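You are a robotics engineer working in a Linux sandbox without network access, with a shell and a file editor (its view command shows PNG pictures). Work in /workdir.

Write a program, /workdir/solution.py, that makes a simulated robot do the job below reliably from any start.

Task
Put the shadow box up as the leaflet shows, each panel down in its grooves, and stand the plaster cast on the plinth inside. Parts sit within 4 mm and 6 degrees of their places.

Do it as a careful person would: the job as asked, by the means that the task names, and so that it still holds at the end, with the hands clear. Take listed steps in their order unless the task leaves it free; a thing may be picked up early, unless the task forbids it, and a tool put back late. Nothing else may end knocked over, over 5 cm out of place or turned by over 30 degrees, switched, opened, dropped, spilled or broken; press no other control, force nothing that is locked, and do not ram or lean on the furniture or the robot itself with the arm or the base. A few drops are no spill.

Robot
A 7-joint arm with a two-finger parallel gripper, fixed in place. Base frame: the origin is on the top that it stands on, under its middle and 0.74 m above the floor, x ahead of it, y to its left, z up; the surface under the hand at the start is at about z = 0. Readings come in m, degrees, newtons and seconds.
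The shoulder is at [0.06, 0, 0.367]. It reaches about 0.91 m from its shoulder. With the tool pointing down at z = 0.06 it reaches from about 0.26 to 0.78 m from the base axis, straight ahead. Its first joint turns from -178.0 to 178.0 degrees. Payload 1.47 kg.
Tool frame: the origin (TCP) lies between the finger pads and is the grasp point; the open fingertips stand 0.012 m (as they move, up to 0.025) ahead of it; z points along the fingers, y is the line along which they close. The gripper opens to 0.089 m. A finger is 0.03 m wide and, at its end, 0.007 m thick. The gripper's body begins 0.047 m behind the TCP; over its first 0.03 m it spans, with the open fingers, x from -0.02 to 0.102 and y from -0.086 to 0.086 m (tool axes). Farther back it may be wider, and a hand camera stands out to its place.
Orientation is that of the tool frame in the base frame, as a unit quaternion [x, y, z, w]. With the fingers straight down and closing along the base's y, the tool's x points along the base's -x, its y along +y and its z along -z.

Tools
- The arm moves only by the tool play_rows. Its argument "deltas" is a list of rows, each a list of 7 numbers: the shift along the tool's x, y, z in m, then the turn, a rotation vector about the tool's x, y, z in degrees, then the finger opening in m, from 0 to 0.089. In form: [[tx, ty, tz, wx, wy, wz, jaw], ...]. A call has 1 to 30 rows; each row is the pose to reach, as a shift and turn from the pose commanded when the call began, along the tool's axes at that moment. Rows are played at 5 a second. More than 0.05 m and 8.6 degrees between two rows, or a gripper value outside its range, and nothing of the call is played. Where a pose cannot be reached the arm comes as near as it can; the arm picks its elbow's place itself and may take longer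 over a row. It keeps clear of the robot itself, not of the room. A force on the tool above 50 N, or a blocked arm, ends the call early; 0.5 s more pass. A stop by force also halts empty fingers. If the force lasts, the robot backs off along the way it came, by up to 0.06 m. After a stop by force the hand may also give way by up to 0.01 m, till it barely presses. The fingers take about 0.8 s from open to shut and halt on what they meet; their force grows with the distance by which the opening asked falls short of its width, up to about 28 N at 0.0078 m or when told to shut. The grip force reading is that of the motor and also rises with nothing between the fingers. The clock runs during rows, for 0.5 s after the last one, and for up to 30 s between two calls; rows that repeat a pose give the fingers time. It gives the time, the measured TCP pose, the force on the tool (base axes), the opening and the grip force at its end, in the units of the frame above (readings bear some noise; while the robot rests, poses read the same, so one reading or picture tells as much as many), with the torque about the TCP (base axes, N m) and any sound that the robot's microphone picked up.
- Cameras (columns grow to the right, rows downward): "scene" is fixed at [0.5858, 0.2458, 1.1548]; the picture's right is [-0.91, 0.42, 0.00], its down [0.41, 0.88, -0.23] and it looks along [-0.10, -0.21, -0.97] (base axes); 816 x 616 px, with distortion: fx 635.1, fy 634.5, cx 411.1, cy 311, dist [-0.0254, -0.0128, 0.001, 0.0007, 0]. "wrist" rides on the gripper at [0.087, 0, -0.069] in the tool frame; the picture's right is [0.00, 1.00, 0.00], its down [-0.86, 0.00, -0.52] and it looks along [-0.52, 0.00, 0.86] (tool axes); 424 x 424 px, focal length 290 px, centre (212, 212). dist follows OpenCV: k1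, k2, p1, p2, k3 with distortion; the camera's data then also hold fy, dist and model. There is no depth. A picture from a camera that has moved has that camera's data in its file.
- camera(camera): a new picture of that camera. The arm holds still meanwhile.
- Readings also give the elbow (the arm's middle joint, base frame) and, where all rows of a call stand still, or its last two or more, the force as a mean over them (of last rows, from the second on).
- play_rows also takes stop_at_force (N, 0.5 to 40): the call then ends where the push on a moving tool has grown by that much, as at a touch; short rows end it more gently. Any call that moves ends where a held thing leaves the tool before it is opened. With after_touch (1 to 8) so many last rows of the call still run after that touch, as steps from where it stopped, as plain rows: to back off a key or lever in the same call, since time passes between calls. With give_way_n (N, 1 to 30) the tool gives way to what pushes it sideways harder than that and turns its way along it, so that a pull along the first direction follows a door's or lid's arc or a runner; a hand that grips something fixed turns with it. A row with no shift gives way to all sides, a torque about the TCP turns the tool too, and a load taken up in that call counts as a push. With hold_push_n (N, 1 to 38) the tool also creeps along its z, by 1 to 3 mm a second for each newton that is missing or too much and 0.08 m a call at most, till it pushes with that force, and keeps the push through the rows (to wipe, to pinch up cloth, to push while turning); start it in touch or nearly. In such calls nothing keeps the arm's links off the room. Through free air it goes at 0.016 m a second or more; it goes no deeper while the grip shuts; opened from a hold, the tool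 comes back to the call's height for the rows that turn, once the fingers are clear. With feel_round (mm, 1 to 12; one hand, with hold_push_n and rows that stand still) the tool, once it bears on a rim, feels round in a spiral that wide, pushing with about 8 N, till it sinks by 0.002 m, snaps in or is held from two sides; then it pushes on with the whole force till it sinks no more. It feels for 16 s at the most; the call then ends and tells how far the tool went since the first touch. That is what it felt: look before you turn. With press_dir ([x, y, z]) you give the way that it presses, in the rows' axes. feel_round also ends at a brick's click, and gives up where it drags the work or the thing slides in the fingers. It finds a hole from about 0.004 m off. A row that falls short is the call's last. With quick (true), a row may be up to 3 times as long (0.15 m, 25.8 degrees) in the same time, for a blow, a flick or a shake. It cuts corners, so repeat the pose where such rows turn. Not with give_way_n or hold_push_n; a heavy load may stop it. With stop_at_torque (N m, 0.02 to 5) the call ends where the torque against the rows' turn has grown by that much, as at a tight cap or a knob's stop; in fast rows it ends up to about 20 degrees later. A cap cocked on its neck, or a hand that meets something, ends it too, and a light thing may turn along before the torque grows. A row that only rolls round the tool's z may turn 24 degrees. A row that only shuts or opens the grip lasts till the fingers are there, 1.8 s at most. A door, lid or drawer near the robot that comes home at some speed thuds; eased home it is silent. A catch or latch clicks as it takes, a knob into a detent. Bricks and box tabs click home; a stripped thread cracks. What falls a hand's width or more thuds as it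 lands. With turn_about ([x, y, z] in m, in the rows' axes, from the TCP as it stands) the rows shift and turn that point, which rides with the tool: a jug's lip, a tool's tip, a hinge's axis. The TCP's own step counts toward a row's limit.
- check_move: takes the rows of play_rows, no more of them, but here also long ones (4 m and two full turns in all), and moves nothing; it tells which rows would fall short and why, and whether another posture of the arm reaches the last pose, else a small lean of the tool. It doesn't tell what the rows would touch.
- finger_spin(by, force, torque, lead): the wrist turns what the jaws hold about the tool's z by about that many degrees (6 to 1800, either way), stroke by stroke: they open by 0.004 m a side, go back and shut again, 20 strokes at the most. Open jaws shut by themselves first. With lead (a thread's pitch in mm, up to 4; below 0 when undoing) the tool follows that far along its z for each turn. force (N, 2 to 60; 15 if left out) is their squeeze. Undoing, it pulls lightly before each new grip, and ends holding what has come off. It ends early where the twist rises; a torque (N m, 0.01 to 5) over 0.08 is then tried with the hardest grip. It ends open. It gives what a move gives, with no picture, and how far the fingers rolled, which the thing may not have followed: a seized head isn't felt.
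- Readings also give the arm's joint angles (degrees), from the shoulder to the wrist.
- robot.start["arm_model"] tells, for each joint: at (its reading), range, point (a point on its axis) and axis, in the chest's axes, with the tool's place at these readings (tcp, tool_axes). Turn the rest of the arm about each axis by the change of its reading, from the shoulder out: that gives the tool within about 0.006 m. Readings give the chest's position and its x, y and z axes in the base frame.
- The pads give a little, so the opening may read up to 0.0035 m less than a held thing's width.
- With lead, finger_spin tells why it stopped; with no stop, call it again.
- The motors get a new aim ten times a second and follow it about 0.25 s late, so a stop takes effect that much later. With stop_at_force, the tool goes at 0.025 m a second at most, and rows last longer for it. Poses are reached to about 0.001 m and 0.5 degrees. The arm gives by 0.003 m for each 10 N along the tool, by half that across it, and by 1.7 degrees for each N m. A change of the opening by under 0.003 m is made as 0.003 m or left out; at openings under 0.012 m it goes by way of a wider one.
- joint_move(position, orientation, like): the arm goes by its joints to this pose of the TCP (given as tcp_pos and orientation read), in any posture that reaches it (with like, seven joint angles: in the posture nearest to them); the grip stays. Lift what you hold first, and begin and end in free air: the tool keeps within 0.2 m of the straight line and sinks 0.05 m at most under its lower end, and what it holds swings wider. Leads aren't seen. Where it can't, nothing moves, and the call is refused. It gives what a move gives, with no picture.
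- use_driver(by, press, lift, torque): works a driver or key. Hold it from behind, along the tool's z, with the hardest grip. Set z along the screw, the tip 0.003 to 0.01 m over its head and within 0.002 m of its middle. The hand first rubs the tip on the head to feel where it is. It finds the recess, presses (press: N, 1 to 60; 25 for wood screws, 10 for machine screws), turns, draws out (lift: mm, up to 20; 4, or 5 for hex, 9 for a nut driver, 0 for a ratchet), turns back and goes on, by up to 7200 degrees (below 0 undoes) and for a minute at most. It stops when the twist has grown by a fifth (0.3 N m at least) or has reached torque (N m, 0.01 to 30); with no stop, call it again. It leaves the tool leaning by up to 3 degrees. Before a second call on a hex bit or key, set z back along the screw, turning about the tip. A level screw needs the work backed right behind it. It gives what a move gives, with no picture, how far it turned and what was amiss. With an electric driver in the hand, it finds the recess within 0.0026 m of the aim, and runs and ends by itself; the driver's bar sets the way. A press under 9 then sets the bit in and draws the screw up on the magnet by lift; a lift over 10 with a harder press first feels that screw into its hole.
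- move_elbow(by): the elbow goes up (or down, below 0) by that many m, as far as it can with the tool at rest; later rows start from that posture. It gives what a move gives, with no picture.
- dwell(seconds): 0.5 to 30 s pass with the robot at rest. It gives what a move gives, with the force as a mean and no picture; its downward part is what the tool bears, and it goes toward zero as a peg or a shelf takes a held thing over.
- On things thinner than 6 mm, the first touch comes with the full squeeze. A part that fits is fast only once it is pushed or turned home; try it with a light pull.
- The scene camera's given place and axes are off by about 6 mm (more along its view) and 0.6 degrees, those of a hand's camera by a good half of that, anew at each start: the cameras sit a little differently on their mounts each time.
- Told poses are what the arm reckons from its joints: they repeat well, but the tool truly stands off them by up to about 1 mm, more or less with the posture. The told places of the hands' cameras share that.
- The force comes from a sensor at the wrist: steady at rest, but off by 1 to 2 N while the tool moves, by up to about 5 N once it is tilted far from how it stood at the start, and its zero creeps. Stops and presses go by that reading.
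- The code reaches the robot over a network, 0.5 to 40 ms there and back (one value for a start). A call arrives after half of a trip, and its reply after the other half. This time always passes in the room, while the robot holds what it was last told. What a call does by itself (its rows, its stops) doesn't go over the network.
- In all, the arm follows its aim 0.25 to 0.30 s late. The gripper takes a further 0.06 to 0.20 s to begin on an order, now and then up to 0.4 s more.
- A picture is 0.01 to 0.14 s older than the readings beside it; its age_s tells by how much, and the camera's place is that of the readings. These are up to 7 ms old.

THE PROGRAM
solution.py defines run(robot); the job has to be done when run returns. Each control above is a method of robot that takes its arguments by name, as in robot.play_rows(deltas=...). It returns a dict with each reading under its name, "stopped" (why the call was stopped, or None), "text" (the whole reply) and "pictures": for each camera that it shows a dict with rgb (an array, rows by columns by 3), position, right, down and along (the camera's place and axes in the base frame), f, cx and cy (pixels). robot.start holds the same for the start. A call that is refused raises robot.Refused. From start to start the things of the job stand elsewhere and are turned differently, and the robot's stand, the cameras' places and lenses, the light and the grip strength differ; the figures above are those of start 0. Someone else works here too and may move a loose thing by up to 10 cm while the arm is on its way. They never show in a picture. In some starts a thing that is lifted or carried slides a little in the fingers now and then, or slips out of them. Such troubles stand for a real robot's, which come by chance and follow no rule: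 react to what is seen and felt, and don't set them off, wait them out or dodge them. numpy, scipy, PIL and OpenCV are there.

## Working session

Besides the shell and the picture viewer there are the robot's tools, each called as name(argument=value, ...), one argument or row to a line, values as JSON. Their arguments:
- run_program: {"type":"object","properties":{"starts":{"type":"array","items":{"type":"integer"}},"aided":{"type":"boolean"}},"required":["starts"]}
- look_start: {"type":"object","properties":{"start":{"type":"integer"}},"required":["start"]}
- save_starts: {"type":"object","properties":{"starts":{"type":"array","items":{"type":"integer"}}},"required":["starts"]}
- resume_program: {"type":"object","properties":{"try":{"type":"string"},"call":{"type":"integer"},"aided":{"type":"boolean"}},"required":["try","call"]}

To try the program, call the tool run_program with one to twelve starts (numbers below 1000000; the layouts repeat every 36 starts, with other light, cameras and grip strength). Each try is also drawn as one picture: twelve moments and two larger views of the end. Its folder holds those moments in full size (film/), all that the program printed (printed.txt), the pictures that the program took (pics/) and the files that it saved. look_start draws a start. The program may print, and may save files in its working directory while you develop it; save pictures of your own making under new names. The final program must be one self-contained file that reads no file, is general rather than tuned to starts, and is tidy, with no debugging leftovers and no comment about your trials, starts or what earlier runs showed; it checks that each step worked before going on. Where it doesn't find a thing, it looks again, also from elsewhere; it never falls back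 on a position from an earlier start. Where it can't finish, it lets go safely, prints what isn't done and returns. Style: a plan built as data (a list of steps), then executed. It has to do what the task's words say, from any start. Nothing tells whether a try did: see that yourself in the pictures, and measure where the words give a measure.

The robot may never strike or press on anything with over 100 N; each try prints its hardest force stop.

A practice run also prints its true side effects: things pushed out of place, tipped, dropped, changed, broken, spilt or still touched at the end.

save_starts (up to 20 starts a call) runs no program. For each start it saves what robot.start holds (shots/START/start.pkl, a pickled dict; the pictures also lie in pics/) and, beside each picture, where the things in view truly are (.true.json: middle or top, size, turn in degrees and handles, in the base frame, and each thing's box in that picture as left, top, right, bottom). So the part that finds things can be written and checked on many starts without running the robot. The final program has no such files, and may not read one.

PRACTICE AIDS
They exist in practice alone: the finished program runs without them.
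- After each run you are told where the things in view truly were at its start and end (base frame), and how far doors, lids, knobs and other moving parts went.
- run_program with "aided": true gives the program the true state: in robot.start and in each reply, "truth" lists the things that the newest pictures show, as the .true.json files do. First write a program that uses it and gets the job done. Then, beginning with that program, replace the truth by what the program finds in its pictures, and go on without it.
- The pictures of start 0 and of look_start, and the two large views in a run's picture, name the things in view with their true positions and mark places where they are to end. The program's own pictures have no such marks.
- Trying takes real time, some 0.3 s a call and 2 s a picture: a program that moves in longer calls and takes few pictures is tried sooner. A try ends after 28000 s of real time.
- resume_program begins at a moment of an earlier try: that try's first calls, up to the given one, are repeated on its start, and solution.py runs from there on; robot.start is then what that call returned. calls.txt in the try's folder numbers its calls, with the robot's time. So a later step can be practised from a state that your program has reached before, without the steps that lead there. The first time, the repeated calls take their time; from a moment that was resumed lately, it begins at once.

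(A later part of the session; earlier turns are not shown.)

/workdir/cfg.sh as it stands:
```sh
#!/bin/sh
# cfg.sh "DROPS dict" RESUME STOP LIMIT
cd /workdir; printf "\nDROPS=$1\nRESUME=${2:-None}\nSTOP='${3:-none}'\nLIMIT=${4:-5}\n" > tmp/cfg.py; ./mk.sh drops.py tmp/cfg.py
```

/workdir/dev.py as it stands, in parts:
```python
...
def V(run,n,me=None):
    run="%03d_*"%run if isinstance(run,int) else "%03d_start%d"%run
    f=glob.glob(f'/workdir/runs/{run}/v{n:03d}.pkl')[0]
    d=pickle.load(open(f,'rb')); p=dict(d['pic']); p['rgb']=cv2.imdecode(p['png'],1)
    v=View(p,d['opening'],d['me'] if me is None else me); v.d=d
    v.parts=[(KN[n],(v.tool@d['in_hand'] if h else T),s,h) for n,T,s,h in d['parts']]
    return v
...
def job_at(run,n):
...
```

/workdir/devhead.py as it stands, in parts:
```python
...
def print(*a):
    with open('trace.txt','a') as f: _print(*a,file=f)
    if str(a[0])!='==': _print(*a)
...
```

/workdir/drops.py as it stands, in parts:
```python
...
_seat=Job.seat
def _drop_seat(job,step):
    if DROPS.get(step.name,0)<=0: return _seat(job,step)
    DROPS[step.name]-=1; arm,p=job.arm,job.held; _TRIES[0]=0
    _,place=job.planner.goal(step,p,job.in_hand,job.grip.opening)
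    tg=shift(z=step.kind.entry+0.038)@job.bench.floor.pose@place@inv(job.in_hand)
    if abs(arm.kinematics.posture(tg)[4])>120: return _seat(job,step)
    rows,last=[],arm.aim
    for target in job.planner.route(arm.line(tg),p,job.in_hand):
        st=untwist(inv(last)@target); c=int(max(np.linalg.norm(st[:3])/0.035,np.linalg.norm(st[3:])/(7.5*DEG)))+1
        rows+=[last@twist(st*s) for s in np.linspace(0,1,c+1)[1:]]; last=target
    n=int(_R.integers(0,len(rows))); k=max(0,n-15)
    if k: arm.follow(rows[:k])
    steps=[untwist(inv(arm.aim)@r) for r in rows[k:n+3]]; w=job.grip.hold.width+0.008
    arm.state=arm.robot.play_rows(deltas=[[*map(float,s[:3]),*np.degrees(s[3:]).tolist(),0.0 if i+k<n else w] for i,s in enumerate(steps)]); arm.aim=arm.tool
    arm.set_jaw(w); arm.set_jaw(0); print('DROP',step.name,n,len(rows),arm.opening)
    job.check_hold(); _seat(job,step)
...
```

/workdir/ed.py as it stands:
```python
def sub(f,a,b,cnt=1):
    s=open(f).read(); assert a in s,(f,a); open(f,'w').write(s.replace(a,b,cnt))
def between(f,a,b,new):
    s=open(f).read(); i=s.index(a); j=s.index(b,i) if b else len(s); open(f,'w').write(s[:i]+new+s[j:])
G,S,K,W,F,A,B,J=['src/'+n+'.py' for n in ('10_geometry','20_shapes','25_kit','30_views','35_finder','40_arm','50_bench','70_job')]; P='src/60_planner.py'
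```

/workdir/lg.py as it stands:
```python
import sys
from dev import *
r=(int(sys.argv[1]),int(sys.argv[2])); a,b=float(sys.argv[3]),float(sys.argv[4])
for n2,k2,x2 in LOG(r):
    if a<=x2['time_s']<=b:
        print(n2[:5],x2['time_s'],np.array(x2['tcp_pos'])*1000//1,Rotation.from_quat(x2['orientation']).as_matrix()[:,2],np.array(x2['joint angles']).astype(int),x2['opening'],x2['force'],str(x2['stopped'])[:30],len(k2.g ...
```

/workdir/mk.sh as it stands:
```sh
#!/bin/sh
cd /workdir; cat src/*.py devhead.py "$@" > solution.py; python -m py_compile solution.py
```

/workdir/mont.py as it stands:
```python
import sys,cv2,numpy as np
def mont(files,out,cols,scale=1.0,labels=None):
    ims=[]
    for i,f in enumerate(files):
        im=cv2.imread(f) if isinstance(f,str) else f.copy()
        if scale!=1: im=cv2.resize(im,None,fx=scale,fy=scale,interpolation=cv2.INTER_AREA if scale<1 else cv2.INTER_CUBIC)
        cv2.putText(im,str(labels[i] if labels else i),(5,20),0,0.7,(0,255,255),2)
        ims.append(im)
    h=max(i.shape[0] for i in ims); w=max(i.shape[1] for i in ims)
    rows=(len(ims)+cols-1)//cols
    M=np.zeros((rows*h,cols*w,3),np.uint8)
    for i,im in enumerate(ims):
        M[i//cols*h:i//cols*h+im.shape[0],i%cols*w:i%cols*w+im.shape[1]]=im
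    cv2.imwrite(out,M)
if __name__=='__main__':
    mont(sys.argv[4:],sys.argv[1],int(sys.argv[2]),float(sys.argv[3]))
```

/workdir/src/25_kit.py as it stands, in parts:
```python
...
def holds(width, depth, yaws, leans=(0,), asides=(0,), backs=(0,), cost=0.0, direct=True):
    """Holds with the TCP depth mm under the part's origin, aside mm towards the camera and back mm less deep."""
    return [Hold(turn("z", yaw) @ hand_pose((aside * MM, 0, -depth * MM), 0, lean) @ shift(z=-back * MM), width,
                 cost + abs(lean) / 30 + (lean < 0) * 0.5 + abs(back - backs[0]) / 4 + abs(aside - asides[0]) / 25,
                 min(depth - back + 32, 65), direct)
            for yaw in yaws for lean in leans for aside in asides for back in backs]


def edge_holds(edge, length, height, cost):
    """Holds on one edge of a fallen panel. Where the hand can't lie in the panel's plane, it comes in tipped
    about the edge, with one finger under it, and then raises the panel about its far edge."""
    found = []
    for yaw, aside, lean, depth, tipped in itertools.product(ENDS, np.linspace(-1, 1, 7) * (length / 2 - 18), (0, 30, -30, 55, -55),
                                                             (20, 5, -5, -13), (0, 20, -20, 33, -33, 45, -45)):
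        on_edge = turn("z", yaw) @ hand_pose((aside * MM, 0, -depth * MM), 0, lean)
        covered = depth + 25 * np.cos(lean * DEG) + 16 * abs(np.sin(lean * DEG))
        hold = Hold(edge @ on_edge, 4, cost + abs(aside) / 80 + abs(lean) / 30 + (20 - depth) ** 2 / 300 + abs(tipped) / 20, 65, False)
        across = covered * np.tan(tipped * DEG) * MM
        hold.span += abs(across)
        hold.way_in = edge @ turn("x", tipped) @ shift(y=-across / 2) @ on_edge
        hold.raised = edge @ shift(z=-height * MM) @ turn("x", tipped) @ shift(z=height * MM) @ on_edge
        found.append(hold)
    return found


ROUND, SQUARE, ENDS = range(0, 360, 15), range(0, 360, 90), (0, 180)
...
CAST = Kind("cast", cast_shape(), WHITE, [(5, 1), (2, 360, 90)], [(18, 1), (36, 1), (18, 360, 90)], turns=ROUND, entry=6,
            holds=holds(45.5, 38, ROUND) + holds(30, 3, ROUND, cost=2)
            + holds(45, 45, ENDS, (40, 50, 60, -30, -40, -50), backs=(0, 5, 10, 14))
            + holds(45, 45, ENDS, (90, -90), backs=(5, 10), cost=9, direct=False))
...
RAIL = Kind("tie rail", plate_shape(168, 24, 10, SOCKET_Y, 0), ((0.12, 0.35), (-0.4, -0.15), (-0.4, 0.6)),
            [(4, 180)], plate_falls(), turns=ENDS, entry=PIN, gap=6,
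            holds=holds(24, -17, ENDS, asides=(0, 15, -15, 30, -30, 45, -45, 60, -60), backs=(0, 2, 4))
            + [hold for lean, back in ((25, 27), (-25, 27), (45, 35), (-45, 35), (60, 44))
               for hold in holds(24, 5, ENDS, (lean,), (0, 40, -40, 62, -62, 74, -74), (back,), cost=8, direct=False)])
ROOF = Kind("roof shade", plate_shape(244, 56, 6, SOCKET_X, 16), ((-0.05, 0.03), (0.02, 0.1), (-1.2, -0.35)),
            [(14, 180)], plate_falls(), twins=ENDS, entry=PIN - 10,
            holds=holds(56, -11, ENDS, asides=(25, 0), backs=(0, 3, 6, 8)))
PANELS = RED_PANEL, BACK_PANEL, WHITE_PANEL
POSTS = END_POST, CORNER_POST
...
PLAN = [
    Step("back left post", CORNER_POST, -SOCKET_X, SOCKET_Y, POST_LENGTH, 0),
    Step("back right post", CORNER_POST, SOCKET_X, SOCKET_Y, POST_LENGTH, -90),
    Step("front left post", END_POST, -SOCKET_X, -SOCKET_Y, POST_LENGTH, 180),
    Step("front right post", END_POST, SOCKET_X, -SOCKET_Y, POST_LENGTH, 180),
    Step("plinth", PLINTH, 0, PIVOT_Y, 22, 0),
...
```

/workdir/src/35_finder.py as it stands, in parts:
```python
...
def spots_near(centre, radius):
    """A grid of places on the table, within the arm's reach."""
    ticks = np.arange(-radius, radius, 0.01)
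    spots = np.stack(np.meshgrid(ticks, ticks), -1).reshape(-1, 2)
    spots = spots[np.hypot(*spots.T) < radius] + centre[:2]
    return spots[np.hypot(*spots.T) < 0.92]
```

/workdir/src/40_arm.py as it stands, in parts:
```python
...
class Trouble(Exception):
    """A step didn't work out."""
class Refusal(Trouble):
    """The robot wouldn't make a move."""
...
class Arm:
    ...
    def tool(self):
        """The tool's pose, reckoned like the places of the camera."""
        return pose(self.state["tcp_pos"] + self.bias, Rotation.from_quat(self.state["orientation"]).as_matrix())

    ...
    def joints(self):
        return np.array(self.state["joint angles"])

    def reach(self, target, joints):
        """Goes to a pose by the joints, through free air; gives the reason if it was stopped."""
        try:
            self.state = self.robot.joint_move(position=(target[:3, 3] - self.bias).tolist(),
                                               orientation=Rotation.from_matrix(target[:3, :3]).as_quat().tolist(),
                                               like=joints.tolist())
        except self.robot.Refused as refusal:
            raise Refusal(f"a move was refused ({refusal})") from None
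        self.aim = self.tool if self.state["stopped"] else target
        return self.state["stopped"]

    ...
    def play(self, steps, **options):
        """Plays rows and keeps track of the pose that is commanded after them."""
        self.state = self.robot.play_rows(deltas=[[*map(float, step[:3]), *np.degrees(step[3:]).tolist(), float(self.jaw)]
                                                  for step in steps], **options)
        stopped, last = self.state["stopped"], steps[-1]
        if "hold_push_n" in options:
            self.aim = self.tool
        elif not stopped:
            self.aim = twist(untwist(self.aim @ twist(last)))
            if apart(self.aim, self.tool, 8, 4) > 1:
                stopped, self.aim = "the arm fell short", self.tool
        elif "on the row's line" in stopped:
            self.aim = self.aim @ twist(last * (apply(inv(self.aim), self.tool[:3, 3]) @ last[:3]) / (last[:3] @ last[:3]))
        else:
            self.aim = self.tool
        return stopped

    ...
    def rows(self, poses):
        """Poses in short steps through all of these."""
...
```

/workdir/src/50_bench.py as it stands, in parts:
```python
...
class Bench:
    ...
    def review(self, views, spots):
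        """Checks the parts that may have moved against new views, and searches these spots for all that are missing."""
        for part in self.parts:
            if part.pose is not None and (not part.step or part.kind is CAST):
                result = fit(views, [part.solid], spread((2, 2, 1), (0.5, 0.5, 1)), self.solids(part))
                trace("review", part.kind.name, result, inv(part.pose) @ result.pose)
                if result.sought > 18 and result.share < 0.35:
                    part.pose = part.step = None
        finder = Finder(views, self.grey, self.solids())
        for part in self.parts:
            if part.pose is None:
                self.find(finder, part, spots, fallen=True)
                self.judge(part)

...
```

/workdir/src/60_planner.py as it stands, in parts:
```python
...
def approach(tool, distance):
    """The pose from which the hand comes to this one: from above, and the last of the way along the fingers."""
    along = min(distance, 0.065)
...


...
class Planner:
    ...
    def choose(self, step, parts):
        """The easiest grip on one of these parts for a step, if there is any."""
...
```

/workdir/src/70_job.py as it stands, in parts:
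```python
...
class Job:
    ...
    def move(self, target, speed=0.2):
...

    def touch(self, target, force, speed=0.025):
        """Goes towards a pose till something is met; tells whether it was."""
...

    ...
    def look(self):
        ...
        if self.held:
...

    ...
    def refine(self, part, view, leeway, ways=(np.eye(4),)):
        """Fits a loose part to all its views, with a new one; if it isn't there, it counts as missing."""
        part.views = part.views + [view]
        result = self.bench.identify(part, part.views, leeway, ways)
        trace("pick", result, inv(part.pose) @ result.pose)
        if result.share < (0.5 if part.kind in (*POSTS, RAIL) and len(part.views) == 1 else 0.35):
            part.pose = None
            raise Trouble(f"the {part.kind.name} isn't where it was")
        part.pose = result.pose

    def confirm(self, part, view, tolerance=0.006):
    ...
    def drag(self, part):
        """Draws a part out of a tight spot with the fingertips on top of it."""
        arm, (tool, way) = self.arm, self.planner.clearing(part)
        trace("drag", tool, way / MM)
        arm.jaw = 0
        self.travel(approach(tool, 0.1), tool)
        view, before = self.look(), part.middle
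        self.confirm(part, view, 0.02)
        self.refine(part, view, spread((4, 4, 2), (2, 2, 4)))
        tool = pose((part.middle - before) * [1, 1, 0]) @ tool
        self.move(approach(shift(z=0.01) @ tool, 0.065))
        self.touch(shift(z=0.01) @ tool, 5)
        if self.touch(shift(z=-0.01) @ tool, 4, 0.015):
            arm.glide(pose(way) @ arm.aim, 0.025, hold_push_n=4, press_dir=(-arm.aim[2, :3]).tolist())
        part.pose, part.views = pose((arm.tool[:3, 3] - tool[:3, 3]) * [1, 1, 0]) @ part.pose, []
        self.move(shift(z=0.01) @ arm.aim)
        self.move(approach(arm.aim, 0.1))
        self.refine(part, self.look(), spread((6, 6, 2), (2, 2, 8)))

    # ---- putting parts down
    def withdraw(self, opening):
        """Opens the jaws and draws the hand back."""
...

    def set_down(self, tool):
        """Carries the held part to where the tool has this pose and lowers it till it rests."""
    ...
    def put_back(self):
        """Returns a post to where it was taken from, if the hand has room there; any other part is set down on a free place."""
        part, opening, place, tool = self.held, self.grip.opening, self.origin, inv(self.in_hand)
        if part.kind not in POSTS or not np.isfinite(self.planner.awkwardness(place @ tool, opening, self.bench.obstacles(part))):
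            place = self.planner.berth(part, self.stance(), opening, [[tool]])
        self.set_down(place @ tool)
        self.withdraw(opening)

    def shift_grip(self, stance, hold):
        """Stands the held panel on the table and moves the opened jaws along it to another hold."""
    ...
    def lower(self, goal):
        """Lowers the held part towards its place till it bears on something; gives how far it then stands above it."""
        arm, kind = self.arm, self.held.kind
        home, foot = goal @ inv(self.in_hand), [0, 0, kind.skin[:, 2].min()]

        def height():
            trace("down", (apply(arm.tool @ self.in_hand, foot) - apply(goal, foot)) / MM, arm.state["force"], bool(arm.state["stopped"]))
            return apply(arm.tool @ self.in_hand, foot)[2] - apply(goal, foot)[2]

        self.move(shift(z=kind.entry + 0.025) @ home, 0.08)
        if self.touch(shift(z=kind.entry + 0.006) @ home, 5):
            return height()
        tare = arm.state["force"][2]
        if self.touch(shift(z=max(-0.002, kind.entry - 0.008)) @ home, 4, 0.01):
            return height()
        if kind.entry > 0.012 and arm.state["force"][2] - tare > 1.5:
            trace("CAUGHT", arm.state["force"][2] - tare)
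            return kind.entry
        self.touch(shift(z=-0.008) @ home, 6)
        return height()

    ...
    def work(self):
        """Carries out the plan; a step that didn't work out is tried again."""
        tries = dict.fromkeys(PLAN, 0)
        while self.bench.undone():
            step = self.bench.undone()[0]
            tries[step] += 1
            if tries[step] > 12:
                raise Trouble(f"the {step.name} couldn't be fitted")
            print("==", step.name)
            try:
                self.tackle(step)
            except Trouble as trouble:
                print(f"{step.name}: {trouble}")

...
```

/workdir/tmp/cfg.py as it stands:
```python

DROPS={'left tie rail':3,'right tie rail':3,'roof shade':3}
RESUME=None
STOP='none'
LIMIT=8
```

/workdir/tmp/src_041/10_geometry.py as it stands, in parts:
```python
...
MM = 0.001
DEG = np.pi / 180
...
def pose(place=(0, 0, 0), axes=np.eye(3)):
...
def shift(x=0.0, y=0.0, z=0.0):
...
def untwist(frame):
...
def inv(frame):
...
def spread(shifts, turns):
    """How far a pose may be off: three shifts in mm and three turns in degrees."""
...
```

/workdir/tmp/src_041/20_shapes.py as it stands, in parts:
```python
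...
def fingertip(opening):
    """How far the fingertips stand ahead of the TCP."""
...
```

```bash
cd /workdir; python - <<'EOF'
from ed import *
sub(K,"""60, -60), backs=(0, 2, 4))
            + [hold for lean, back in ((25, 27), (-25, 27), (45, 35), (-45, 35), (60, 44))
               for hold in holds(24, 5, ENDS, (lean,), (0, 40, -40, 62, -62, 74, -74), (back,), cost=8, direct=False)])""",
"""60, -60), backs=(0, 2, 4))
            + plate_holds(24, 10, (0, 25, -25, 45, -45, 60), (0, 40, -40, 62, -62, 74, -74)))""")
sub(K,"asides=(25, 0), backs=(0, 3, 6, 8)))","asides=(25, 0), backs=(0, 3, 6, 8))\n            + plate_holds(56, 6, (0, 25, -25), (0, 45, -45, 70, -70, 95, -95)))")
sub(K,'''def edge_holds(''','''def plate_holds(width, thickness, leans, asides):
    """Holds on a fallen rail or roof that reach just down to its underside."""
    found = []
    for lean in leans:
        back = fingertip(width * MM) / MM - (thickness / 2 - 0.7 - 16 * abs(np.sin(lean * DEG))) / np.cos(lean * DEG)
        found += holds(width, thickness / 2, ENDS, (lean,), asides, (back,), cost=8, direct=False)
    return found


def edge_holds(''')
sub(B,'''            if part.pose is not None and (not part.step or part.kind is CAST):''','''            if part.pose is not None and (not part.step or part.kind in (CAST, RAIL, ROOF)):''')
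sub(B,'''                if result.sought > 18 and result.share < 0.35:''','''                if result.sought > 18 and result.share < (0.6 if part.step and part.kind is not CAST else 0.35):''')
sub(J,"0.5 if part.kind in (*POSTS, RAIL) and","0.5 if part.kind in (*POSTS, RAIL, ROOF) and")
sub(J,'''        part.pose, part.views = pose((arm.tool[:3, 3] - tool[:3, 3]) * [1, 1, 0]) @ part.pose, []
        self.move(shift(z=0.01) @ arm.aim)
        self.move(approach(arm.aim, 0.1))
        self.refine(part, self.look(), spread((6, 6, 2), (2, 2, 8)))
''','''        part.pose = None
        self.move(shift(z=0.01) @ arm.aim)
        self.move(approach(arm.aim, 0.1))
''')
sub(J,'''        self.set_down(place @ tool)
        self.withdraw(opening)
''','''        self.set_down(place @ tool)
        part.pose = None
        self.withdraw(opening)
''')
sub(J,'''        self.touch(shift(z=-0.008) @ home, 6)
        return height()''','''        if not self.touch(shift(z=-0.008) @ home, 6) and kind in (RAIL, ROOF):
            self.move(shift(z=kind.entry + 0.03) @ home, 0.05)
            raise Trouble(f"the {kind.name} finds nothing to rest on")
        return height()''')
sub(J,"tries[step] > 12","tries[step] > 20")
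sub(A,'''        self.state = self.robot.play_rows(deltas=[[*map(float, step[:3]), *np.degrees(step[3:]).tolist(), float(self.jaw)]
                                                  for step in steps], **options)
''','''        self.command(self.robot.play_rows, deltas=[[*step[:3].tolist(), *np.degrees(step[3:]).tolist(), float(self.jaw)] for step in steps],
                     **options)
''')
between(A,'''        try:
            self.state = self.robot.joint_move(''','''        self.aim = self.tool if self.state''','''        self.command(self.robot.joint_move, position=(target[:3, 3] - self.bias).tolist(),
                     orientation=Rotation.from_matrix(target[:3, :3]).as_quat().tolist(), like=joints.tolist())
''')
sub(A,'''    def reach(self''','''    def command(self, control, **arguments):
        try:
            self.state = control(**arguments)
        except self.robot.Refused as refusal:
            raise Refusal(f"a move was refused ({refusal})") from None

    def reach(self''')
sub('drops.py',"steps=[untwist(inv(arm.aim)@r) for r in rows[k:n+3]]","k=k if k==0 or not arm.state['stopped'] else None\n    if k is None: return _seat(job,step)\n    steps=[untwist(inv(arm.aim)@r) for r in rows[k:n+3]]")
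EOF
grep "review" runs/049_start33*/trace.txt | awk '{print $5,$6}' | sort | uniq -c | head -30; tail -8 runs/049_start333/trace.txt | cut -c1-200; python lg.py 49 333 555 570
```

```text
     26 cast share
      1 red panel
     20 roof shade
     17 tie rail
      1 white panel
  t549 v79 choose: 0.8196 [ 0. 0. 17. 180. 0. 0.] 0.0360 True
  t553 v80 still: share 0.97 sup 174 [-0.26 0.07 -0.07 -0.01 0.17 0.12]
  t553 v80 pick: share 0.97 sup 173 [-0.24 0.07 -0.52 -0.36 0.53 0.12]
  t555 v81 still: share 0.93 sup 186 [-0.16 -0.06 0.38 -0.03 -0.01 -0.01]
  t555 v81 pick: share 0.94 sup 361 [-0.11 -0.04 0.49 -0.42 -0.14 -0.01]
  t558 v82 still: share 0.87 sup 194 [-0.17 0.32 0.22 0.01 0.05 0.03]
  t560 v82 grip: 0.0240 [0.0, 0.7, 0.7]
  t561 v82 lift: 0.0240 0.0000
play_ 555.2 [ 321. -467.   72.] [ 0.01 -0.   -1.  ] [-58  36  -2 112   3  30 120] 0.036 [0.2, 0.4, 0.5] None 3
play_ 556.3 [ 321. -467.   72.] [ 0.01 -0.   -1.  ] [-58  36  -2 112   3  30 120] 0.036 [0.1, 0.6, 0.4] None 1
play_ 558.4 [ 320. -467.   32.] [ 0.01 -0.   -1.  ] [-59  41  -1 111   2  26 120] 0.036 [0.0, 0.5, 0.6] None 8
play_ 559.9 [ 321. -467.   32.] [-0.    0.01 -1.  ] [-59  42  -1 110   2  27 121] 0.024 [0.0, 0.7, 0.7] None 2
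play_ 561.3 [ 320. -467.   62.] [ 0.  0. -1.] [-58  37  -2 112   2  30 120] 0.024 [0.0, 0.6, 0.4] None 4
play_ 564.9 [ 347. -402.   97.] [-0.  0. -1.] [-62  27   7 123  -7  30  86] 0.0 [0.2, 0.3, 0.6] stopped in row 8: the held thi 16
```

```bash
cd /workdir; export OMP_NUM_THREADS=1 OPENBLAS_NUM_THREADS=1; python - <<'EOF'
from dev import *
import dev,time
dev.trace=lambda *a:print(' ',*[ (untwist(x)/U if isinstance(x,np.ndarray) and x.shape==(4,4) else '%.2f %d'%(x.share,x.sought) if isinstance(x,Fit) else x) for x in a])
for s,n in ((330,92),(330,103),(330,116),(330,125),(331,91),(331,97),(331,103)):
    print(s,n)
    j,v=job_at((49,s),n); b=j.bench
    views=[V((49,s),k) for k in (n,n+1,n+2)]
    b.review(views,spots_near(views[1].tool[:3,3],0.3))
    p=[p for p in b.parts if p.kind is RAIL and not p.step and p.pose is not None]
    if p: j.planner.choose(PLAN[10],p)
    p=[p for p in b.parts if p.kind is ROOF and not p.step and p.pose is not None]
    if p: j.planner.choose(PLAN[11],p)
EOF
```

```text
330 92
  review roof shade 0.72 195 [-0.81  1.92  0.64 -0.11 -0.41  0.31]
  review tie rail 0.00 0 [0. 0. 0. 0. 0. 0.]
  review cast 0.82 68 [-0.45  0.47 -0.22  0.1   0.12  0.  ]
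  find tie rail 1.6442625784719367 [ 393.12 -504.44   10.73   -2.89   -2.57    2.83]
     fit 0.96 108 [ 394.87 -503.59   14.67   -1.52   -0.44    3.16]
  choose 0.8955500301455787 [  0.   0.  17. 180.   0.   0.] 0.036000000000000004 True
  choose 0.14886927071123782 [ 25.   0.  11. 180.   0.   0.] 0.07200000000000001 True
330 103
  review tie rail 0.83 112 [ 0.75 -0.34 -0.14 -0.2   0.02  0.04]
  review tie rail 0.87 88 [ 0.63  0.11  0.05 -0.02  0.12  0.  ]
  review cast 0.71 37 [-0.4   1.03  0.32  0.06  0.01 -0.  ]
  find roof shade 1.097030627787185 [ 386.3  -315.57   41.     15.5     2.82 -124.43]
     fit 0.65 218 [ 389.65 -312.32   33.62   -0.44   -8.32   55.78]
  choose 10.009908946795559 [-45.     0.    16.36 180.     0.     0.  ] 0.07200000000000001 False
330 116
  review tie rail 0.95 175 [ 0.67 -0.23 -0.5  -0.07  0.03 -0.09]
  review tie rail 0.94 108 [-0.07  0.05 -0.16 -0.11 -0.01 -0.02]
  review cast 0.72 37 [-0.51  0.68 -0.1   0.25  0.27  0.  ]
  find roof shade 1.0719578674913415 [ 383.95 -326.79   25.37   -4.95   -0.5    57.04]
     fit 0.72 204 [ 383.88 -326.9    23.59   -2.61   -0.96   57.01]
  choose 10.223282852476741 [-45.     0.    16.36 180.     0.     0.  ] 0.07200000000000001 False
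330 125
  review tie rail 0.95 83 [ 0.59 -0.34 -0.42 -0.03 -0.02 -0.14]
  review tie rail 0.37 95 [-0.79  1.62 -0.75 -0.01  0.25 -0.16]
  review cast 0.59 31 [-0.73 -0.06  0.18 -0.01  0.05  0.  ]
  find tie rail 1.9478260128357343 [ 491.81 -287.    173.35   -1.15    7.05   44.03]
     fit 0.90 184 [ 494.06 -286.81  169.07   -0.03   10.31   41.87]
  find roof shade 0.9300246355484356 [ 375.32 -301.58   30.59   -4.64   -0.06   43.55]
     fit 0.58 183 [ 374.84 -301.87   27.79   -0.99   -6.1  -137.15]
  choose 1.4158602690743418 [ 30.   0.  17. 180.   0.   0.] 0.036000000000000004 True
  choose 10.799321949059276 [ 45.     0.    16.36 180.     0.     0.  ] 0.07200000000000001 False
331 91
  review tie rail 0.87 122 [-0.82  0.02  0.66  0.04  0.15 -0.12]
  review tie rail 0.94 71 [ 0.39 -0.88  0.55 -0.03  0.21 -0.09]
  review cast 0.77 18 [-0.22 -0.29  0.23 -0.03  0.01 -0.  ]
  find roof shade 1.6012182749928747 [ 338.28 -450.3    20.66    1.81   -0.83   18.76]
     fit 0.76 230 [ 337.89 -450.61   22.72   -1.68   -0.07 -161.35]
  choose 0.02446767360035147 [ 25.   0.  11. 180.   0.   0.] 0.07200000000000001 True
331 97
  review tie rail 0.92 109 [-0.52  0.02  0.4   0.06 -0.05 -0.11]
  review tie rail 0.94 56 [ 0.26 -0.71 -0.   -0.07  0.01 -0.19]
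  review cast 0.69 25 [-0.2   0.38  0.34 -0.11 -0.18  0.  ]
  find roof shade 1.7849770282609145 [ 450.46 -435.03   20.88    5.75    1.28   54.32]
     fit 0.91 148 [ 449.73 -435.03   19.27    9.61    2.86   54.97]
  choose 1.323039466475599 [-25.   0.  14.   0. 180.   0.] 0.07200000000000001 True
331 103
  review tie rail 0.35 147 [-1.62 -3.98  1.56  0.09 -0.33 -0.28]
  review tie rail 0.92 102 [ 0.34 -1.08  0.65 -0.02  0.11 -0.18]
  review cast 0.59 40 [ 1.77 -1.21 -0.44 -0.05  0.31 -0.  ]
  find tie rail 2.009085832322544 [ 458.26 -317.84  180.68    0.89    1.71   33.73]
     fit 0.85 144 [ 456.82 -317.58  179.24   -1.93    0.45   33.42]
  find roof shade 0.786102124121212 [ 395.82 -307.82   27.05   -2.49   -1.62   22.31]
     fit 0.73 155 [ 397.39 -307.67   25.96    0.1    -2.87 -157.71]
  choose 1.0583060328358729 [  0.   0.  17. 180.   0.   0.] 0.036000000000000004 True
  choose 12.307114429928726 [  81.23   -0.     21.09   -0.   -155.     -0.  ] 0.07200000000000001 False
```

```bash
cd /workdir; ./cfg.sh "{'back left post':1,'back right post':1,'front left post':1,'front right post':2,'plinth':2,'plaster cast':2}" None "back panel" 12
```

```text
(no output)
```

run_program(
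  starts=[335,336,337,338],
  aided=true,
)

```text
start 335: the program ran to its end; ended at 961 s after 574 calls; force stops 0; side effects: none; picture: runs/050_start335/film.png
truly, at the start (base frame, m): stage floor middle [0.449, 0.089, 0.014], turned -123.0 degrees; corner post middle [0.806, -0.102, 0.099], turned 140.0 degrees; corner post middle [0.722, -0.202, 0.099], turned 140.0 degrees; end post middle [0.764, -0.152, 0.099], turned 140.0 degrees; end post middle [0.681, -0.251, 0.099], turned 140.0 degrees; back panel middle [0.135, 0.348, 0.083], turned -142.0 degrees; side panel middle [0.191, 0.278, 0.083], turned -142.0 degrees; side panel middle [0.247, 0.207, 0.083], turned -142.0 degrees; tie rail middle [0.713, -0.1, 0.011], turned 41.0 degrees; tie rail middle [0.58, -0.167, 0.011], turned 44.0 degrees; roof shade middle [0.58, -0.069, 0.017], turned -130.0 degrees; turning plinth middle [0.399, 0.305, 0.017], turned 57.0 degrees; plaster cast middle [0.273, 0.34, 0.052], turned -56.0 degrees; parts board middle [0.221, 0.304, 0.014], turned 128.0 degrees
truly, at the end (base frame, m): stage floor middle [0.449, 0.089, 0.014], turned -123.0 degrees; corner post middle [0.45, -0.043, 0.096], turned 147.0 degrees; corner post middle [0.569, 0.141, 0.096], turned -123.0 degrees; end post middle [0.328, 0.035, 0.096], turned 57.0 degrees; end post middle [0.449, 0.22, 0.096], turned 57.0 degrees; back panel middle [0.135, 0.348, 0.083], turned -142.0 degrees; side panel middle [0.191, 0.278, 0.083], turned -142.0 degrees; side panel middle [0.247, 0.207, 0.083], turned -142.0 degrees; tie rail middle [0.713, -0.099, 0.011], turned 41.0 degrees; tie rail middle [0.58, -0.167, 0.011], turned 44.0 degrees; roof shade middle [0.575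, -0.061, 0.017], turned -142.0 degrees; turning plinth middle [0.439, 0.095, 0.029], turned -124.0 degrees; plaster cast middle [0.439, 0.094, 0.08], turned -90.0 degrees; parts board middle [0.649, -0.127, 0.011], turned 140.0 degrees; parts board middle [0.221, 0.304, 0.014], turned 128.0 degrees
DROP back left post 2 18 0.0
back left post: the corner post slipped out of the fingers
DROP back right post 20 23 0.0
back right post: the corner post slipped out of the fingers
DROP front left post 28 43 0.0
front left post: the end post slipped out of the fingers
DROP front right post 10 29 0.0
front right post: the end post slipped out of the fingers
DROP front right post 8 26 0.0
front right post: the end post slipped out of the fingers
front right post: the end post has been moved
DROP plinth 21 31 0.0
plinth: the plinth slipped out of the fingers
DROP plinth 1 13 0.0
plinth: the plinth slipped out of the fingers
DROP plaster cast 10 20 0.0
plaster cast: the cast slipped out of the fingers
DROP plaster cast 8 34 0.0
plaster cast: the cast slipped out of the fingers
enough at back panel

start 336: the program ran to its end; ended at 1142 s after 784 calls; force stops 0; side effects: none; picture: runs/050_start336/film.png
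truly, at the start (base frame, m): stage floor middle [0.392, -0.165, 0.014], turned -92.0 degrees; corner post middle [0.484, -0.593, 0.099], turned 91.0 degrees; corner post middle [0.354, -0.596, 0.099], turned 91.0 degrees; end post middle [0.419, -0.594, 0.099], turned 91.0 degrees; end post middle [0.289, -0.597, 0.099], turned 91.0 degrees; back panel middle [0.315, 0.208, 0.083], turned 180.0 degrees; side panel middle [0.315, 0.118, 0.083], turned 180.0 degrees; side panel middle [0.315, 0.028, 0.083], turned 180.0 degrees; tie rail middle [0.383, -0.533, 0.011], turned -179.0 degrees; tie rail middle [0.203, -0.556, 0.01], turned 60.0 degrees; roof shade middle [0.36, -0.401, 0.017], turned -179.0 degrees; turning plinth middle [0.525, 0.091, 0.015], turned -53.0 degrees; plaster cast middle [0.467, 0.184, 0.052], turned 169.0 degrees; parts board middle [0.355, 0.12, 0.014], turned 90.0 degrees
truly, at the end (base frame, m): stage floor middle [0.392, -0.165, 0.014], turned -92.0 degrees; corner post middle [0.459, -0.277, 0.096], turned 177.0 degrees; corner post middle [0.468, -0.058, 0.096], turned -93.0 degrees; end post middle [0.324, -0.052, 0.096], turned 88.0 degrees; end post middle [0.39, -0.204, 0.03], turned -80.0 degrees; back panel middle [0.315, 0.208, 0.083], turned 180.0 degrees; side panel middle [0.315, 0.118, 0.083], turned 180.0 degrees; side panel middle [0.315, 0.03, 0.083], turned -180.0 degrees; tie rail middle [0.383, -0.533, 0.011], turned -179.0 degrees; tie rail middle [0.205, -0.55, 0.011], turned 62.0 degrees; roof shade middle [0.36, -0.402, 0.017], turned -179.0 degrees; turning plinth middle [0.525, 0.091, 0.015], turned -53.0 degrees; plaster cast middle [0.467, 0.184, 0.052], turned 169.0 degrees; leaflet middle [0.005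, -0.463, 0.133], turned 92.0 degrees
DROP back left post 5 28 0.0
back left post: the corner post slipped out of the fingers
DROP back right post 11 15 0.0
back right post: the corner post slipped out of the fingers
DROP front left post 18 25 0.0
front left post: the end post slipped out of the fingers
front left post: the end post has been moved
front left post: the end post isn't where it was
front left post: the arm was stopped: the arm was blocked (upper arm on something outside); the commanded pose is now the measured one
DROP front right post 14 16 0.006
front right post: the end post slipped out of the fingers
front right post: the end post isn't where it was
front right post: the end post has been moved
DROP front right post 0 18 0.0
front right post: the end post slipped out of the fingers
front right post: the end post has been moved
front right post: the end post has been moved
enough at front right post

start 337: the program ran to its end; ended at 1051 s after 611 calls; force stops 0; side effects: stage cast on the floor; picture: runs/050_start337/film.png
truly, at the start (base frame, m): stage floor middle [0.439, 0.111, 0.014], turned 87.0 degrees; corner post middle [0.793, -0.144, 0.099], turned 130.0 degrees; corner post middle [0.693, -0.228, 0.099], turned 130.0 degrees; end post middle [0.743, -0.186, 0.099], turned 130.0 degrees; end post middle [0.643, -0.269, 0.099], turned 130.0 degrees; back panel middle [0.114, 0.343, 0.083], turned -134.0 degrees; side panel middle [0.179, 0.28, 0.083], turned -134.0 degrees; side panel middle [0.243, 0.217, 0.083], turned -134.0 degrees; tie rail middle [0.579, -0.245, 0.011], turned -133.0 degrees; tie rail middle [0.544, -0.212, 0.011], turned 41.0 degrees; roof shade middle [0.576, -0.072, 0.017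], turned -140.0 degrees; turning plinth middle [0.378, 0.34, 0.017], turned 146.0 degrees; plaster cast middle [0.228, 0.443, 0.052], turned 59.0 degrees; leaflet middle [0.32, -0.316, 0.133], turned 140.0 degrees; parts board middle [0.634, -0.141, 0.011], turned 130.0 degrees
truly, at the end (base frame, m): stage floor middle [0.439, 0.111, 0.014], turned 87.0 degrees; corner post middle [0.373, 0.225, 0.096], turned -3.0 degrees; corner post middle [0.362, 0.005, 0.096], turned 87.0 degrees; end post middle [0.517, 0.217, 0.096], turned -93.0 degrees; end post middle [0.505, -0.003, 0.096], turned -94.0 degrees; back panel middle [0.114, 0.343, 0.083], turned -134.0 degrees; side panel middle [0.179, 0.28, 0.083], turned -134.0 degrees; side panel middle [0.243, 0.217, 0.083], turned -134.0 degrees; tie rail middle [0.579, -0.245, 0.011], turned -133.0 degrees; tie rail middle [0.544, -0.212, 0.011], turned 40.0 degrees; roof shade middle [0.576, -0.072, 0.017], turned -141.0 degrees; turning plinth middle [0.452, 0.111, 0.029], turned 145.0 degrees; plaster cast middle [0.527, 0.245, -0.717], turned -46.0 degrees; parts board middle [0.205, 0.31, 0.014], turned 136.0 degrees; parts board middle [0.634, -0.141, 0.011], turned 130.0 degrees
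DROP back left post 6 19 0.0
back left post: the corner post slipped out of the fingers
DROP back right post 22 25 0.0
back right post: the corner post slipped out of the fingers
back right post: the corner post has been moved
back right post: the corner post has been moved
DROP front left post 18 22 0.0
front left post: the end post slipped out of the fingers
DROP front right post 10 22 0.0061
front right post: the end post slipped out of the fingers
DROP front right post 20 27 0.0
front right post: the end post slipped out of the fingers
DROP plinth 5 20 0.0
plinth: the plinth slipped out of the fingers
DROP plinth 19 23 0.0
plinth: the plinth slipped out of the fingers
DROP plaster cast 27 48 0.0
plaster cast: the cast slipped out of the fingers
plaster cast: the cast has been moved
plaster cast: the cast has been moved
plaster cast: the cast has been moved
plaster cast: the cast has been moved
plaster cast: the cast has been moved
plaster cast: the cast has been moved
enough at plaster cast

start 338: the program ran to its end; ended at 440 s after 322 calls; force stops 0; side effects: stage post0 on the floor; picture: runs/050_start338/film.png
truly, at the start (base frame, m): stage floor middle [0.427, 0.089, 0.014], turned -38.0 degrees; corner post middle [0.787, -0.12, 0.099], turned 135.0 degrees; corner post middle [0.695, -0.212, 0.099], turned 135.0 degrees; end post middle [0.741, -0.166, 0.099], turned 135.0 degrees; end post middle [0.649, -0.258, 0.099], turned 135.0 degrees; back panel middle [0.115, 0.359, 0.083], turned -141.0 degrees; side panel middle [0.171, 0.289, 0.083], turned -141.0 degrees; side panel middle [0.228, 0.219, 0.083], turned -141.0 degrees; tie rail middle [0.662, -0.187, 0.011], turned -132.0 degrees; tie rail middle [0.595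, -0.325, 0.01], turned 123.0 degrees; roof shade middle [0.564, -0.068, 0.017], turned -135.0 degrees; turning plinth middle [0.368, 0.32, 0.017], turned 53.0 degrees; plaster cast middle [0.26, 0.372, 0.052], turned -54.0 degrees; leaflet middle [0.365, -0.33, 0.133], turned 140.0 degrees; parts board middle [0.628, -0.132, 0.011], turned 135.0 degrees
truly, at the end (base frame, m): stage floor middle [0.427, 0.089, 0.014], turned -38.0 degrees; corner post middle [1.157, 0.417, -0.728], turned -53.0 degrees; corner post middle [0.385, 0.214, 0.096], turned -38.0 degrees; end post middle [0.741, -0.166, 0.099], turned 135.0 degrees; end post middle [0.649, -0.258, 0.099], turned 135.0 degrees; back panel middle [0.115, 0.359, 0.083], turned -141.0 degrees; side panel middle [0.171, 0.289, 0.083], turned -141.0 degrees; side panel middle [0.228, 0.219, 0.083], turned -141.0 degrees; tie rail middle [0.662, -0.187, 0.011], turned -132.0 degrees; tie rail middle [0.595, -0.325, 0.01], turned 123.0 degrees; roof shade middle [0.566, -0.069, 0.017], turned -137.0 degrees; turning plinth middle [0.368, 0.32, 0.017], turned 53.0 degrees; plaster cast middle [0.26, 0.372, 0.052], turned -54.0 degrees
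DROP back left post 5 30 0.0
back left post: the corner post slipped out of the fingers
DROP back right post 12 17 0.0
back right post: the corner post slipped out of the fingers
back right post: the corner post has been moved
back right post: the corner post has been moved
back right post: the corner post has been moved
back right post: the corner post has been moved
back right post: the corner post has been moved
enough at back right post
```

```bash
cd /workdir; sed -n '/DROP front left post/,$p' runs/050_start336/trace.txt | grep -v "review\|^==\|held:\|ways\|built" | cut -c1-130 | head -150
```

```text
DROP front left post 18 25 0.0
  t237 v36 LOST: time_s: 236.6; tcp_pos: [0.3362, -0.1226, 0.21]; orientation: [0.719, 0.695, 0.002, -0.001]; force: [0.0, 0.2, 0.
front left post: the end post slipped out of the fingers
  t243 v39 find: end post 1.8451 [ 348.51 -141.58 54.89 78.7 2.91 -1.09]
  t243 v39    fit: share 0.90 sup 100 [348.85 5.94 27.98 -68.07 73.13 69.84]
  t243 v39 choose: 16.4005 [ -19. 0. -110. 127.28 0. 127.28] 0.0400 False
  t251 v40 still: share 0.89 sup 131 [-0.54 -1.51 -0.41 0.51 -0.25 -0.06]
  t251 v40 pick: share 0.85 sup 252 [-5.12 -1.06 -0.36 0.4 -2.24 0.95]
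  t253 v41 still: share 0.88 sup 130 [ 0.12 -0.45 -0.3 -0.05 -0.02 -0. ]
  t253 v41 pick: share 0.75 sup 384 [ 0.07 -0.13 -0.16 -0.04 -0.08 0.83]
  t259 v41 grip: 0.0240 [-0.1, -0.2, 0.5]
  t260 v41 lift: 0.0240 0.7000
  t260 v41 berth: 4.1664 [ 341.78 -474.45 17.9 -127.28 0. 127.28] 113
  t277 v41 set down: [0.32 0.51 2.25]
  t280 v41 choose: 7.2869 [-14.14 0. -15.86 0. 135. 0. ] 0.0400 True
  t289 v42 still: share 0.84 sup 153 [ 0.17 -1.13 1.24 0.16 -0.11 0.05]
  t289 v42 pick: share 0.90 sup 153 [ 2.1 -1.15 -0.68 0.15 -0.31 0.24]
  t289 v42 choose: 7.6675 [-17.32 0. -20. 0. 120. 0. ] 0.0400 True
  t293 v43 still: share 0.95 sup 153 [ 0.03 1.53 -0.3 0.23 0.27 0.03]
  t293 v43 pick: share 0.53 sup 306 [ 0.57 -0.04 -0.18 0.03 0.5 0.04]
  t296 v44 still: share 0.24 sup 112 [-0.04 13.44 0.16 -0.3 -0.07 0.01]
front left post: the end post has been moved
  t304 v47 find: end post 1.7760 [ 440.47 -491.4 9.52 74.7 65.83 71.62]
  t304 v47    fit: share 0.82 sup 159 [ 438.63 -488.79 16.44 3.58 90.25 0.31]
  t304 v47 choose: 10.6433 [-20.78 0. -18. 0. 120. 0. ] 0.0400 True
  t314 v48 still: share 0.82 sup 151 [-0.39 -0.79 1.75 0.06 0.37 0.06]
  t314 v48 pick: share 0.73 sup 313 [-1.85 -0.55 1.83 -0. 0.05 -0.19]
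  t317 v49 still: share 0.97 sup 124 [ 0.23 0.75 -1.25 0.07 0.05 0. ]
  t317 v49 pick: share 0.64 sup 426 [ 1.01 0.51 -1.03 -0. -0.31 -0.77]
  t323 v49 grip: 0.0240 [0.0, -0.5, 0.1]
  t324 v49 lift: 0.0240 1.1000
  t324 v49 JOINTS:
  t333 v50 TRUTH: end post [6.51 0.63 2.39] 180
  t333 v50 slid: share 0.94 sup 85 [ 0.14 0.67 -0.96 -0.01 0.41 -0. ] 46
  t333 v50 WIDER: share 0.00 sup 0 [0. 0. 0. 0. 0. 0.]
  t339 v50 down: [ 0.92 -0.27  5.66] [0.7, -0.8, 0.2] True
  t341 v51 pick: share 0.19 sup 91 [ 0.3 -0.54 -1.87 -0.09 -0. 90.17]
front left post: the end post isn't where it was
  t347 v54 find: end post 1.8649 [ 313.53 -224.65 32.67 93.66 -0.53 -6.63]
  t347 v54    fit: share 0.89 sup 98 [324.73 -73.97 31.52 -73.39 -64.06 -67.84]
  t347 v54 choose: 15.8372 [ 15. -0. -110. -0. -90. -0.] 0.0400 False
  t356 v55 still: share 0.91 sup 132 [-0.02 0.64 0.35 -0.08 0.01 -0.29]
  t356 v55 pick: share 0.88 sup 231 [ 1.03 0.63 0.29 -0.06 0.43 -1.09]
  t358 v56 still: share 0.87 sup 128 [-0.27 0.06 0.29 0.02 -0.05 -0.06]
  t358 v56 pick: share 0.88 sup 361 [-0.59 0.26 -0.12 0. -0.12 -1.04]
  t364 v56 grip: 0.0240 [0.2, 0.2, -0.2]
  t365 v56 lift: 0.0240 0.9000
  t365 v56 berth: 3.8364 [ 354.98 -474.43 17.9 0. -90. 0. ] 113
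  t381 v56 set down: [0.38 0.9  1.92]
  t384 v56 choose: 9.6645 [ 17.32 0. -20. 155.88 -0. -90. ] 0.0400 True
  t392 v57 still: share 0.86 sup 152 [-0.23 -0.01 1.84 0.1 0.13 0.01]
  t392 v57 pick: share 0.94 sup 153 [-1.91 0.03 0.45 0.1 0.47 0.01]
  t394 v58 still: share 0.97 sup 124 [ 0.05 -0.9 -0.19 -0.03 -0.15 -0.01]
  t394 v58 pick: share 0.56 sup 277 [-0.23 -1.01 -0.05 0.26 0. 0.09]
  t399 v58 grip: 0.0240 [0.1, 0.2, 1.0]
  t400 v58 lift: 0.0240 0.9000
  t405 v59 TRUTH: end post [0.62 0.41 0.93] 1
  t405 v59 slid: share 0.96 sup 85 [ 1.51 0.64 0.64 0.03 -0.5 -0.13] 48
  t405 v59 WIDER: share 0.00 sup 0 [0. 0. 0. 0. 0. 0.]
  t412 v59 down: [ 0.31 -0.47 -0.22] [0.5, -0.6, 0.4] True
  t414 v60 pick: share 0.95 sup 105 [ 0.7 0.13 0.81 -0.08 0.12 179.96]
  t414 v60 choose: 1.4369 [ 0. 0. -20. 176.69 0. 34.35] 0.0400 True
  t421 v61 still: share 0.67 sup 57 [ 0.27 -0.36 -0.21 0.07 -0.01 -0.4 ]
  t421 v61 pick: share 0.88 sup 162 [ 0.24 -0.24 -0.03 0.36 -0.06 179.02]
  t421 v61 choose: 2.1668 [ 0. 0. -20. 176.69 0. 34.35] 0.0400 True
  t430 v62 still: share 0.91 sup 57 [ 0.29 -1.03 -0.17 0.01 0.1 0.92]
  t430 v62 pick: share 0.79 sup 217 [ 0.12 -0.18 -1.36 0.02 0.06 0.78]
  t433 v63 still: share 0.93 sup 73 [-0.61 0.11 0.1 0.2 0.03 0.4 ]
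  t433 v63 pick: share 0.77 sup 293 [-0.16 0.04 1.36 -0.04 -0.04 0.08]
  t438 v63 grip: 0.0240 [-0.5, 0.6, 0.1]
  t439 v63 lift: 0.0240 0.6000
  t439 v63 JOINTS:
front left post: the arm was stopped: the arm was blocked (upper arm on something outside); the commanded pose is now the measured
  t444 v63 JOINTS:
  t445 v63 unwind: [ -5.7 -68.    0.7 161.9  -8.3  66.4  24.4] [  8.79 -41.39  -1.03 145.96 -22.69  80.56 105.2 ]
  t457 v63 set down: [-1.27  0.12  1.86]
  t467 v66 find: end post 1.7094 [324.75 -52.24 170.58 -0.26 0.84 -1.68]
  t467 v66    fit: share 0.82 sup 119 [323.69 -52.77 166.69 0.21 0.08 -92.41]
  t467 v66 choose: 2.4559 [ 0. 0. -20. 180. 0. 0.] 0.0400 True
  t476 v67 still: share 0.87 sup 79 [-1.38 0.07 0.22 -0.04 -0.12 0.1 ]
  t476 v67 pick: share 0.80 sup 201 [-0.58 0.12 1.64 -0.08 -0.35 -0.05]
  t479 v68 still: share 0.83 sup 117 [ 0.28 0.35 0.18 0.09 0.15 -0.01]
  t479 v68 pick: share 0.77 sup 318 [0.12 0.27 0.16 0.03 0.1 0.15]
  t484 v68 grip: 0.0240 [0.1, 0.4, -0.1]
  t486 v68 lift: 0.0240 0.8000
  t493 v69 TRUTH: end post [ 0.1  -0.48  0.98] 0
  t493 v69 slid: share 0.94 sup 84 [-0.47 0.53 0.69 -0.04 -0.04 0.15] 45
  t500 v69 down: [ 0.68 -0.76 -0.21] [0.6, 0.3, 0.4] True
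  t503 v70 pick: share 0.85 sup 89 [-0.24 -0.28 -0.22 0.2 -0.24 -0.02]
  t503 v70 choose: 0.0020 [ 0. 0. -20. 127.28 127.28 0. ] 0.0400 True
  t510 v71 still: share 0.85 sup 78 [-0.22 -1.02 -0.08 0.09 0.08 3.66]
  t510 v71 pick: share 0.87 sup 79 [-0.22 -1.38 -0.8 0.42 0.02 4.06]
  t513 v72 still: share 0.87 sup 112 [ 0.51 0.83 0.01 -0. -0.09 -0.99]
  t513 v72 pick: share 0.69 sup 193 [ 0.44 0.66 -0.08 0.14 -0.02 -1.2 ]
  t518 v72 grip: 0.0240 [0.1, 0.4, 0.3]
  t519 v72 lift: 0.0240 0.7000
DROP front right post 14 16 0.006
  t526 v72 LOST: time_s: 526.0; tcp_pos: [0.317, -0.2743, 0.2074]; orientation: [0.021, 1.0, -0.011, 0.004]; force: [-0.6, -0.9, 1
front right post: the end post slipped out of the fingers
  t527 v72 REFUSED: [ 214.53 -384.16 460. 135.23 -79.37 42.64]
  t535 v75 find: end post 1.7047 [ 461.54 -524.47 20.39 63.73 77.11 60.88]
  t535 v75    fit: share 0.71 sup 77 [ 467.42 -533.68 0.34 126.91 10.35 116.46]
  t552 v82 find: end post 1.9730 [ 243.31 -483.04 31.98 24.44 108.65 107.03]
  t552 v82    fit: share 0.56 sup 205 [ 160.18 -608.92 35.75 -35.15 -114.33 108.75]
  t552 v82 choose: 12.0446 [ -0. -15. -80. -69.28 -69.28 -69.28] 0.0400 False
  t569 v83 still: share 0.40 sup 261 [-5.87 0.31 2.45 -0.1 -0.14 -0.02]
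  t569 v83 pick: share 0.34 sup 461 [-6.71 1.44 -0.46 -3.05 0.19 4.8 ]
front right post: the end post isn't where it was
  t575 v86 find: end post 1.7328 [ 312.19 -531.05 33.18 68.51 -62.26 -74.43]
  t575 v86    fit: share 0.70 sup 102 [ 466.13 -530.14 5.62 -123.92 6.47 -122.28]
  t585 v87 REFUSED: [ 255.75 -358.04 500. 140.57 -72.34 44.32]
  t596 v93 find: end post 2.0371 [ 242.64 -482.84 32.31 23.68 108.92 107.33]
  t596 v93    fit: share 0.53 sup 223 [ 237.49 -480.93 43.33 -85. 19.64 -28.38]
  t596 v93 choose: 7.9823 [ -0. -11.31 -18.69 -100.84 -100.84 -41.77] 0.0400 True
  t613 v94 still: share 0.29 sup 118 [ 5.72 -0.51 -15.12 -0.13 0.62 -0.22]
front right post: the end post has been moved
  t620 v97 find: end post 1.9316 [ 242. -484.83 31.77 25.8 108.92 109.96]
  t620 v97    fit: share 0.55 sup 124 [ 243.89 -487.42 29.5 -50. 78.65 42.23]
  t620 v97 choose: 8.0165 [-17.32 0. -20. 0. 120. 0. ] 0.0400 True
  t630 v98 still: share 0.57 sup 98 [-0.37 3.58 2.54 -0.75 -0.09 -0.02]
  t630 v98 pick: share 0.44 sup 257 [ 5.94 4.53 2.92 -1.32 2.12 -1.71]
  t630 v98 choose: 10.9216 [-24.25 0. -16. 0. 120. 0. ] 0.0400 True
  t633 v99 still: share 0.57 sup 135 [ 0.69 -5.61 -2.2 0.87 0.08 -0.01]
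  t633 v99 pick: share 0.56 sup 320 [10.16 -3.89 -0.53 0.48 2.12 0.16]
  t638 v99 grip: 0.0240 [-0.2, 0.9, 0.1]
  t639 v99 lift: 0.0240 0.0000
DROP front right post 0 18 0.0
  t643 v99 LOST: time_s: 642.9; tcp_pos: [0.2429, -0.4843, 0.1166]; orientation: [-0.501, 0.83, -0.128, -0.21]; force: [-0.3, 0.6,
front right post: the end post slipped out of the fingers
  t650 v102 find: end post 1.6415 [ 240.84 -478.86 33.24 22.45 109.69 111.35]
  t650 v102    fit: share 0.60 sup 154 [ 170.58 -610.85 24.32 88.47 -30.29 -14.42]
  t650 v102 choose: 12.5686 [ 0. 15. -50. 69.28 -69.28 69.28] 0.0400 False
  t661 v103 still: share 0.64 sup 97 [ 3.74 -0.79 -2.2 -0. -0.11 0.02]
  t661 v103 pick: share 0.52 sup 369 [-0.98 -1.41 -0.03 0.6 -0.27 0.62]
  t664 v104 still: share 0.60 sup 103 [ 4.28 -1.47 -8.42 0.15 -0.03 0.03]
front right post: the end post has been moved
  t672 v107 find: end post 1.6258 [ 316.48 -531.46 31.43 69.96 -62.83 -74.98]
  t672 v107    fit: share 0.74 sup 136 [ 466.64 -530.22 4.96 72.18 68.56 72.81]
  t691 v114 find: end post 2.0194 [ 242.35 -475.31 32.13 22.15 109.88 108.94]
  t691 v114    fit: share 0.76 sup 105 [ 174.16 -607.79 8.4 45.78 -84.94 50.84]
  t712 v122 find: end post 2.0690 [ 312.36 -530.36 31.62 69.49 -62.72 -74.95]
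  t712 v122    fit: share 0.69 sup 191 [ 465.51 -530.25 7.19 1.62 90.55 3.42]
  t729 v125 find: end post 1.7937 [ 454.58 -528.5 26.44 67.91 68.89 70.48]
  t729 v125    fit: share 0.80 sup 110 [ 449.98 -530.22 8.23 -126.23 0.38 -125.57]
  t747 v132 find: end post 1.9901 [ 241.62 -477.44 32.03 20.88 111.12 106.22]
  t747 v132    fit: share 0.55 sup 139 [ 167.79 -607.84 32.51 93.82 42.76 -80.53]
  t747 v132 choose: 12.0534 [-15. 0. -50. 127.28 0. 127.28] 0.0400 False
  t763 v133 still: share 0.42 sup 212 [ 0.75 1.59 -7.82 -0.28 0.12 -0.34]
  t763 v133 pick: share 0.43 sup 252 [-1.79 3.16 -0.58 -0.44 -1.87 -6.38]
  t766 v134 still: share 0.52 sup 167 [ 0.26 -0.23 7.1 0.1 0.08 0. ]
```

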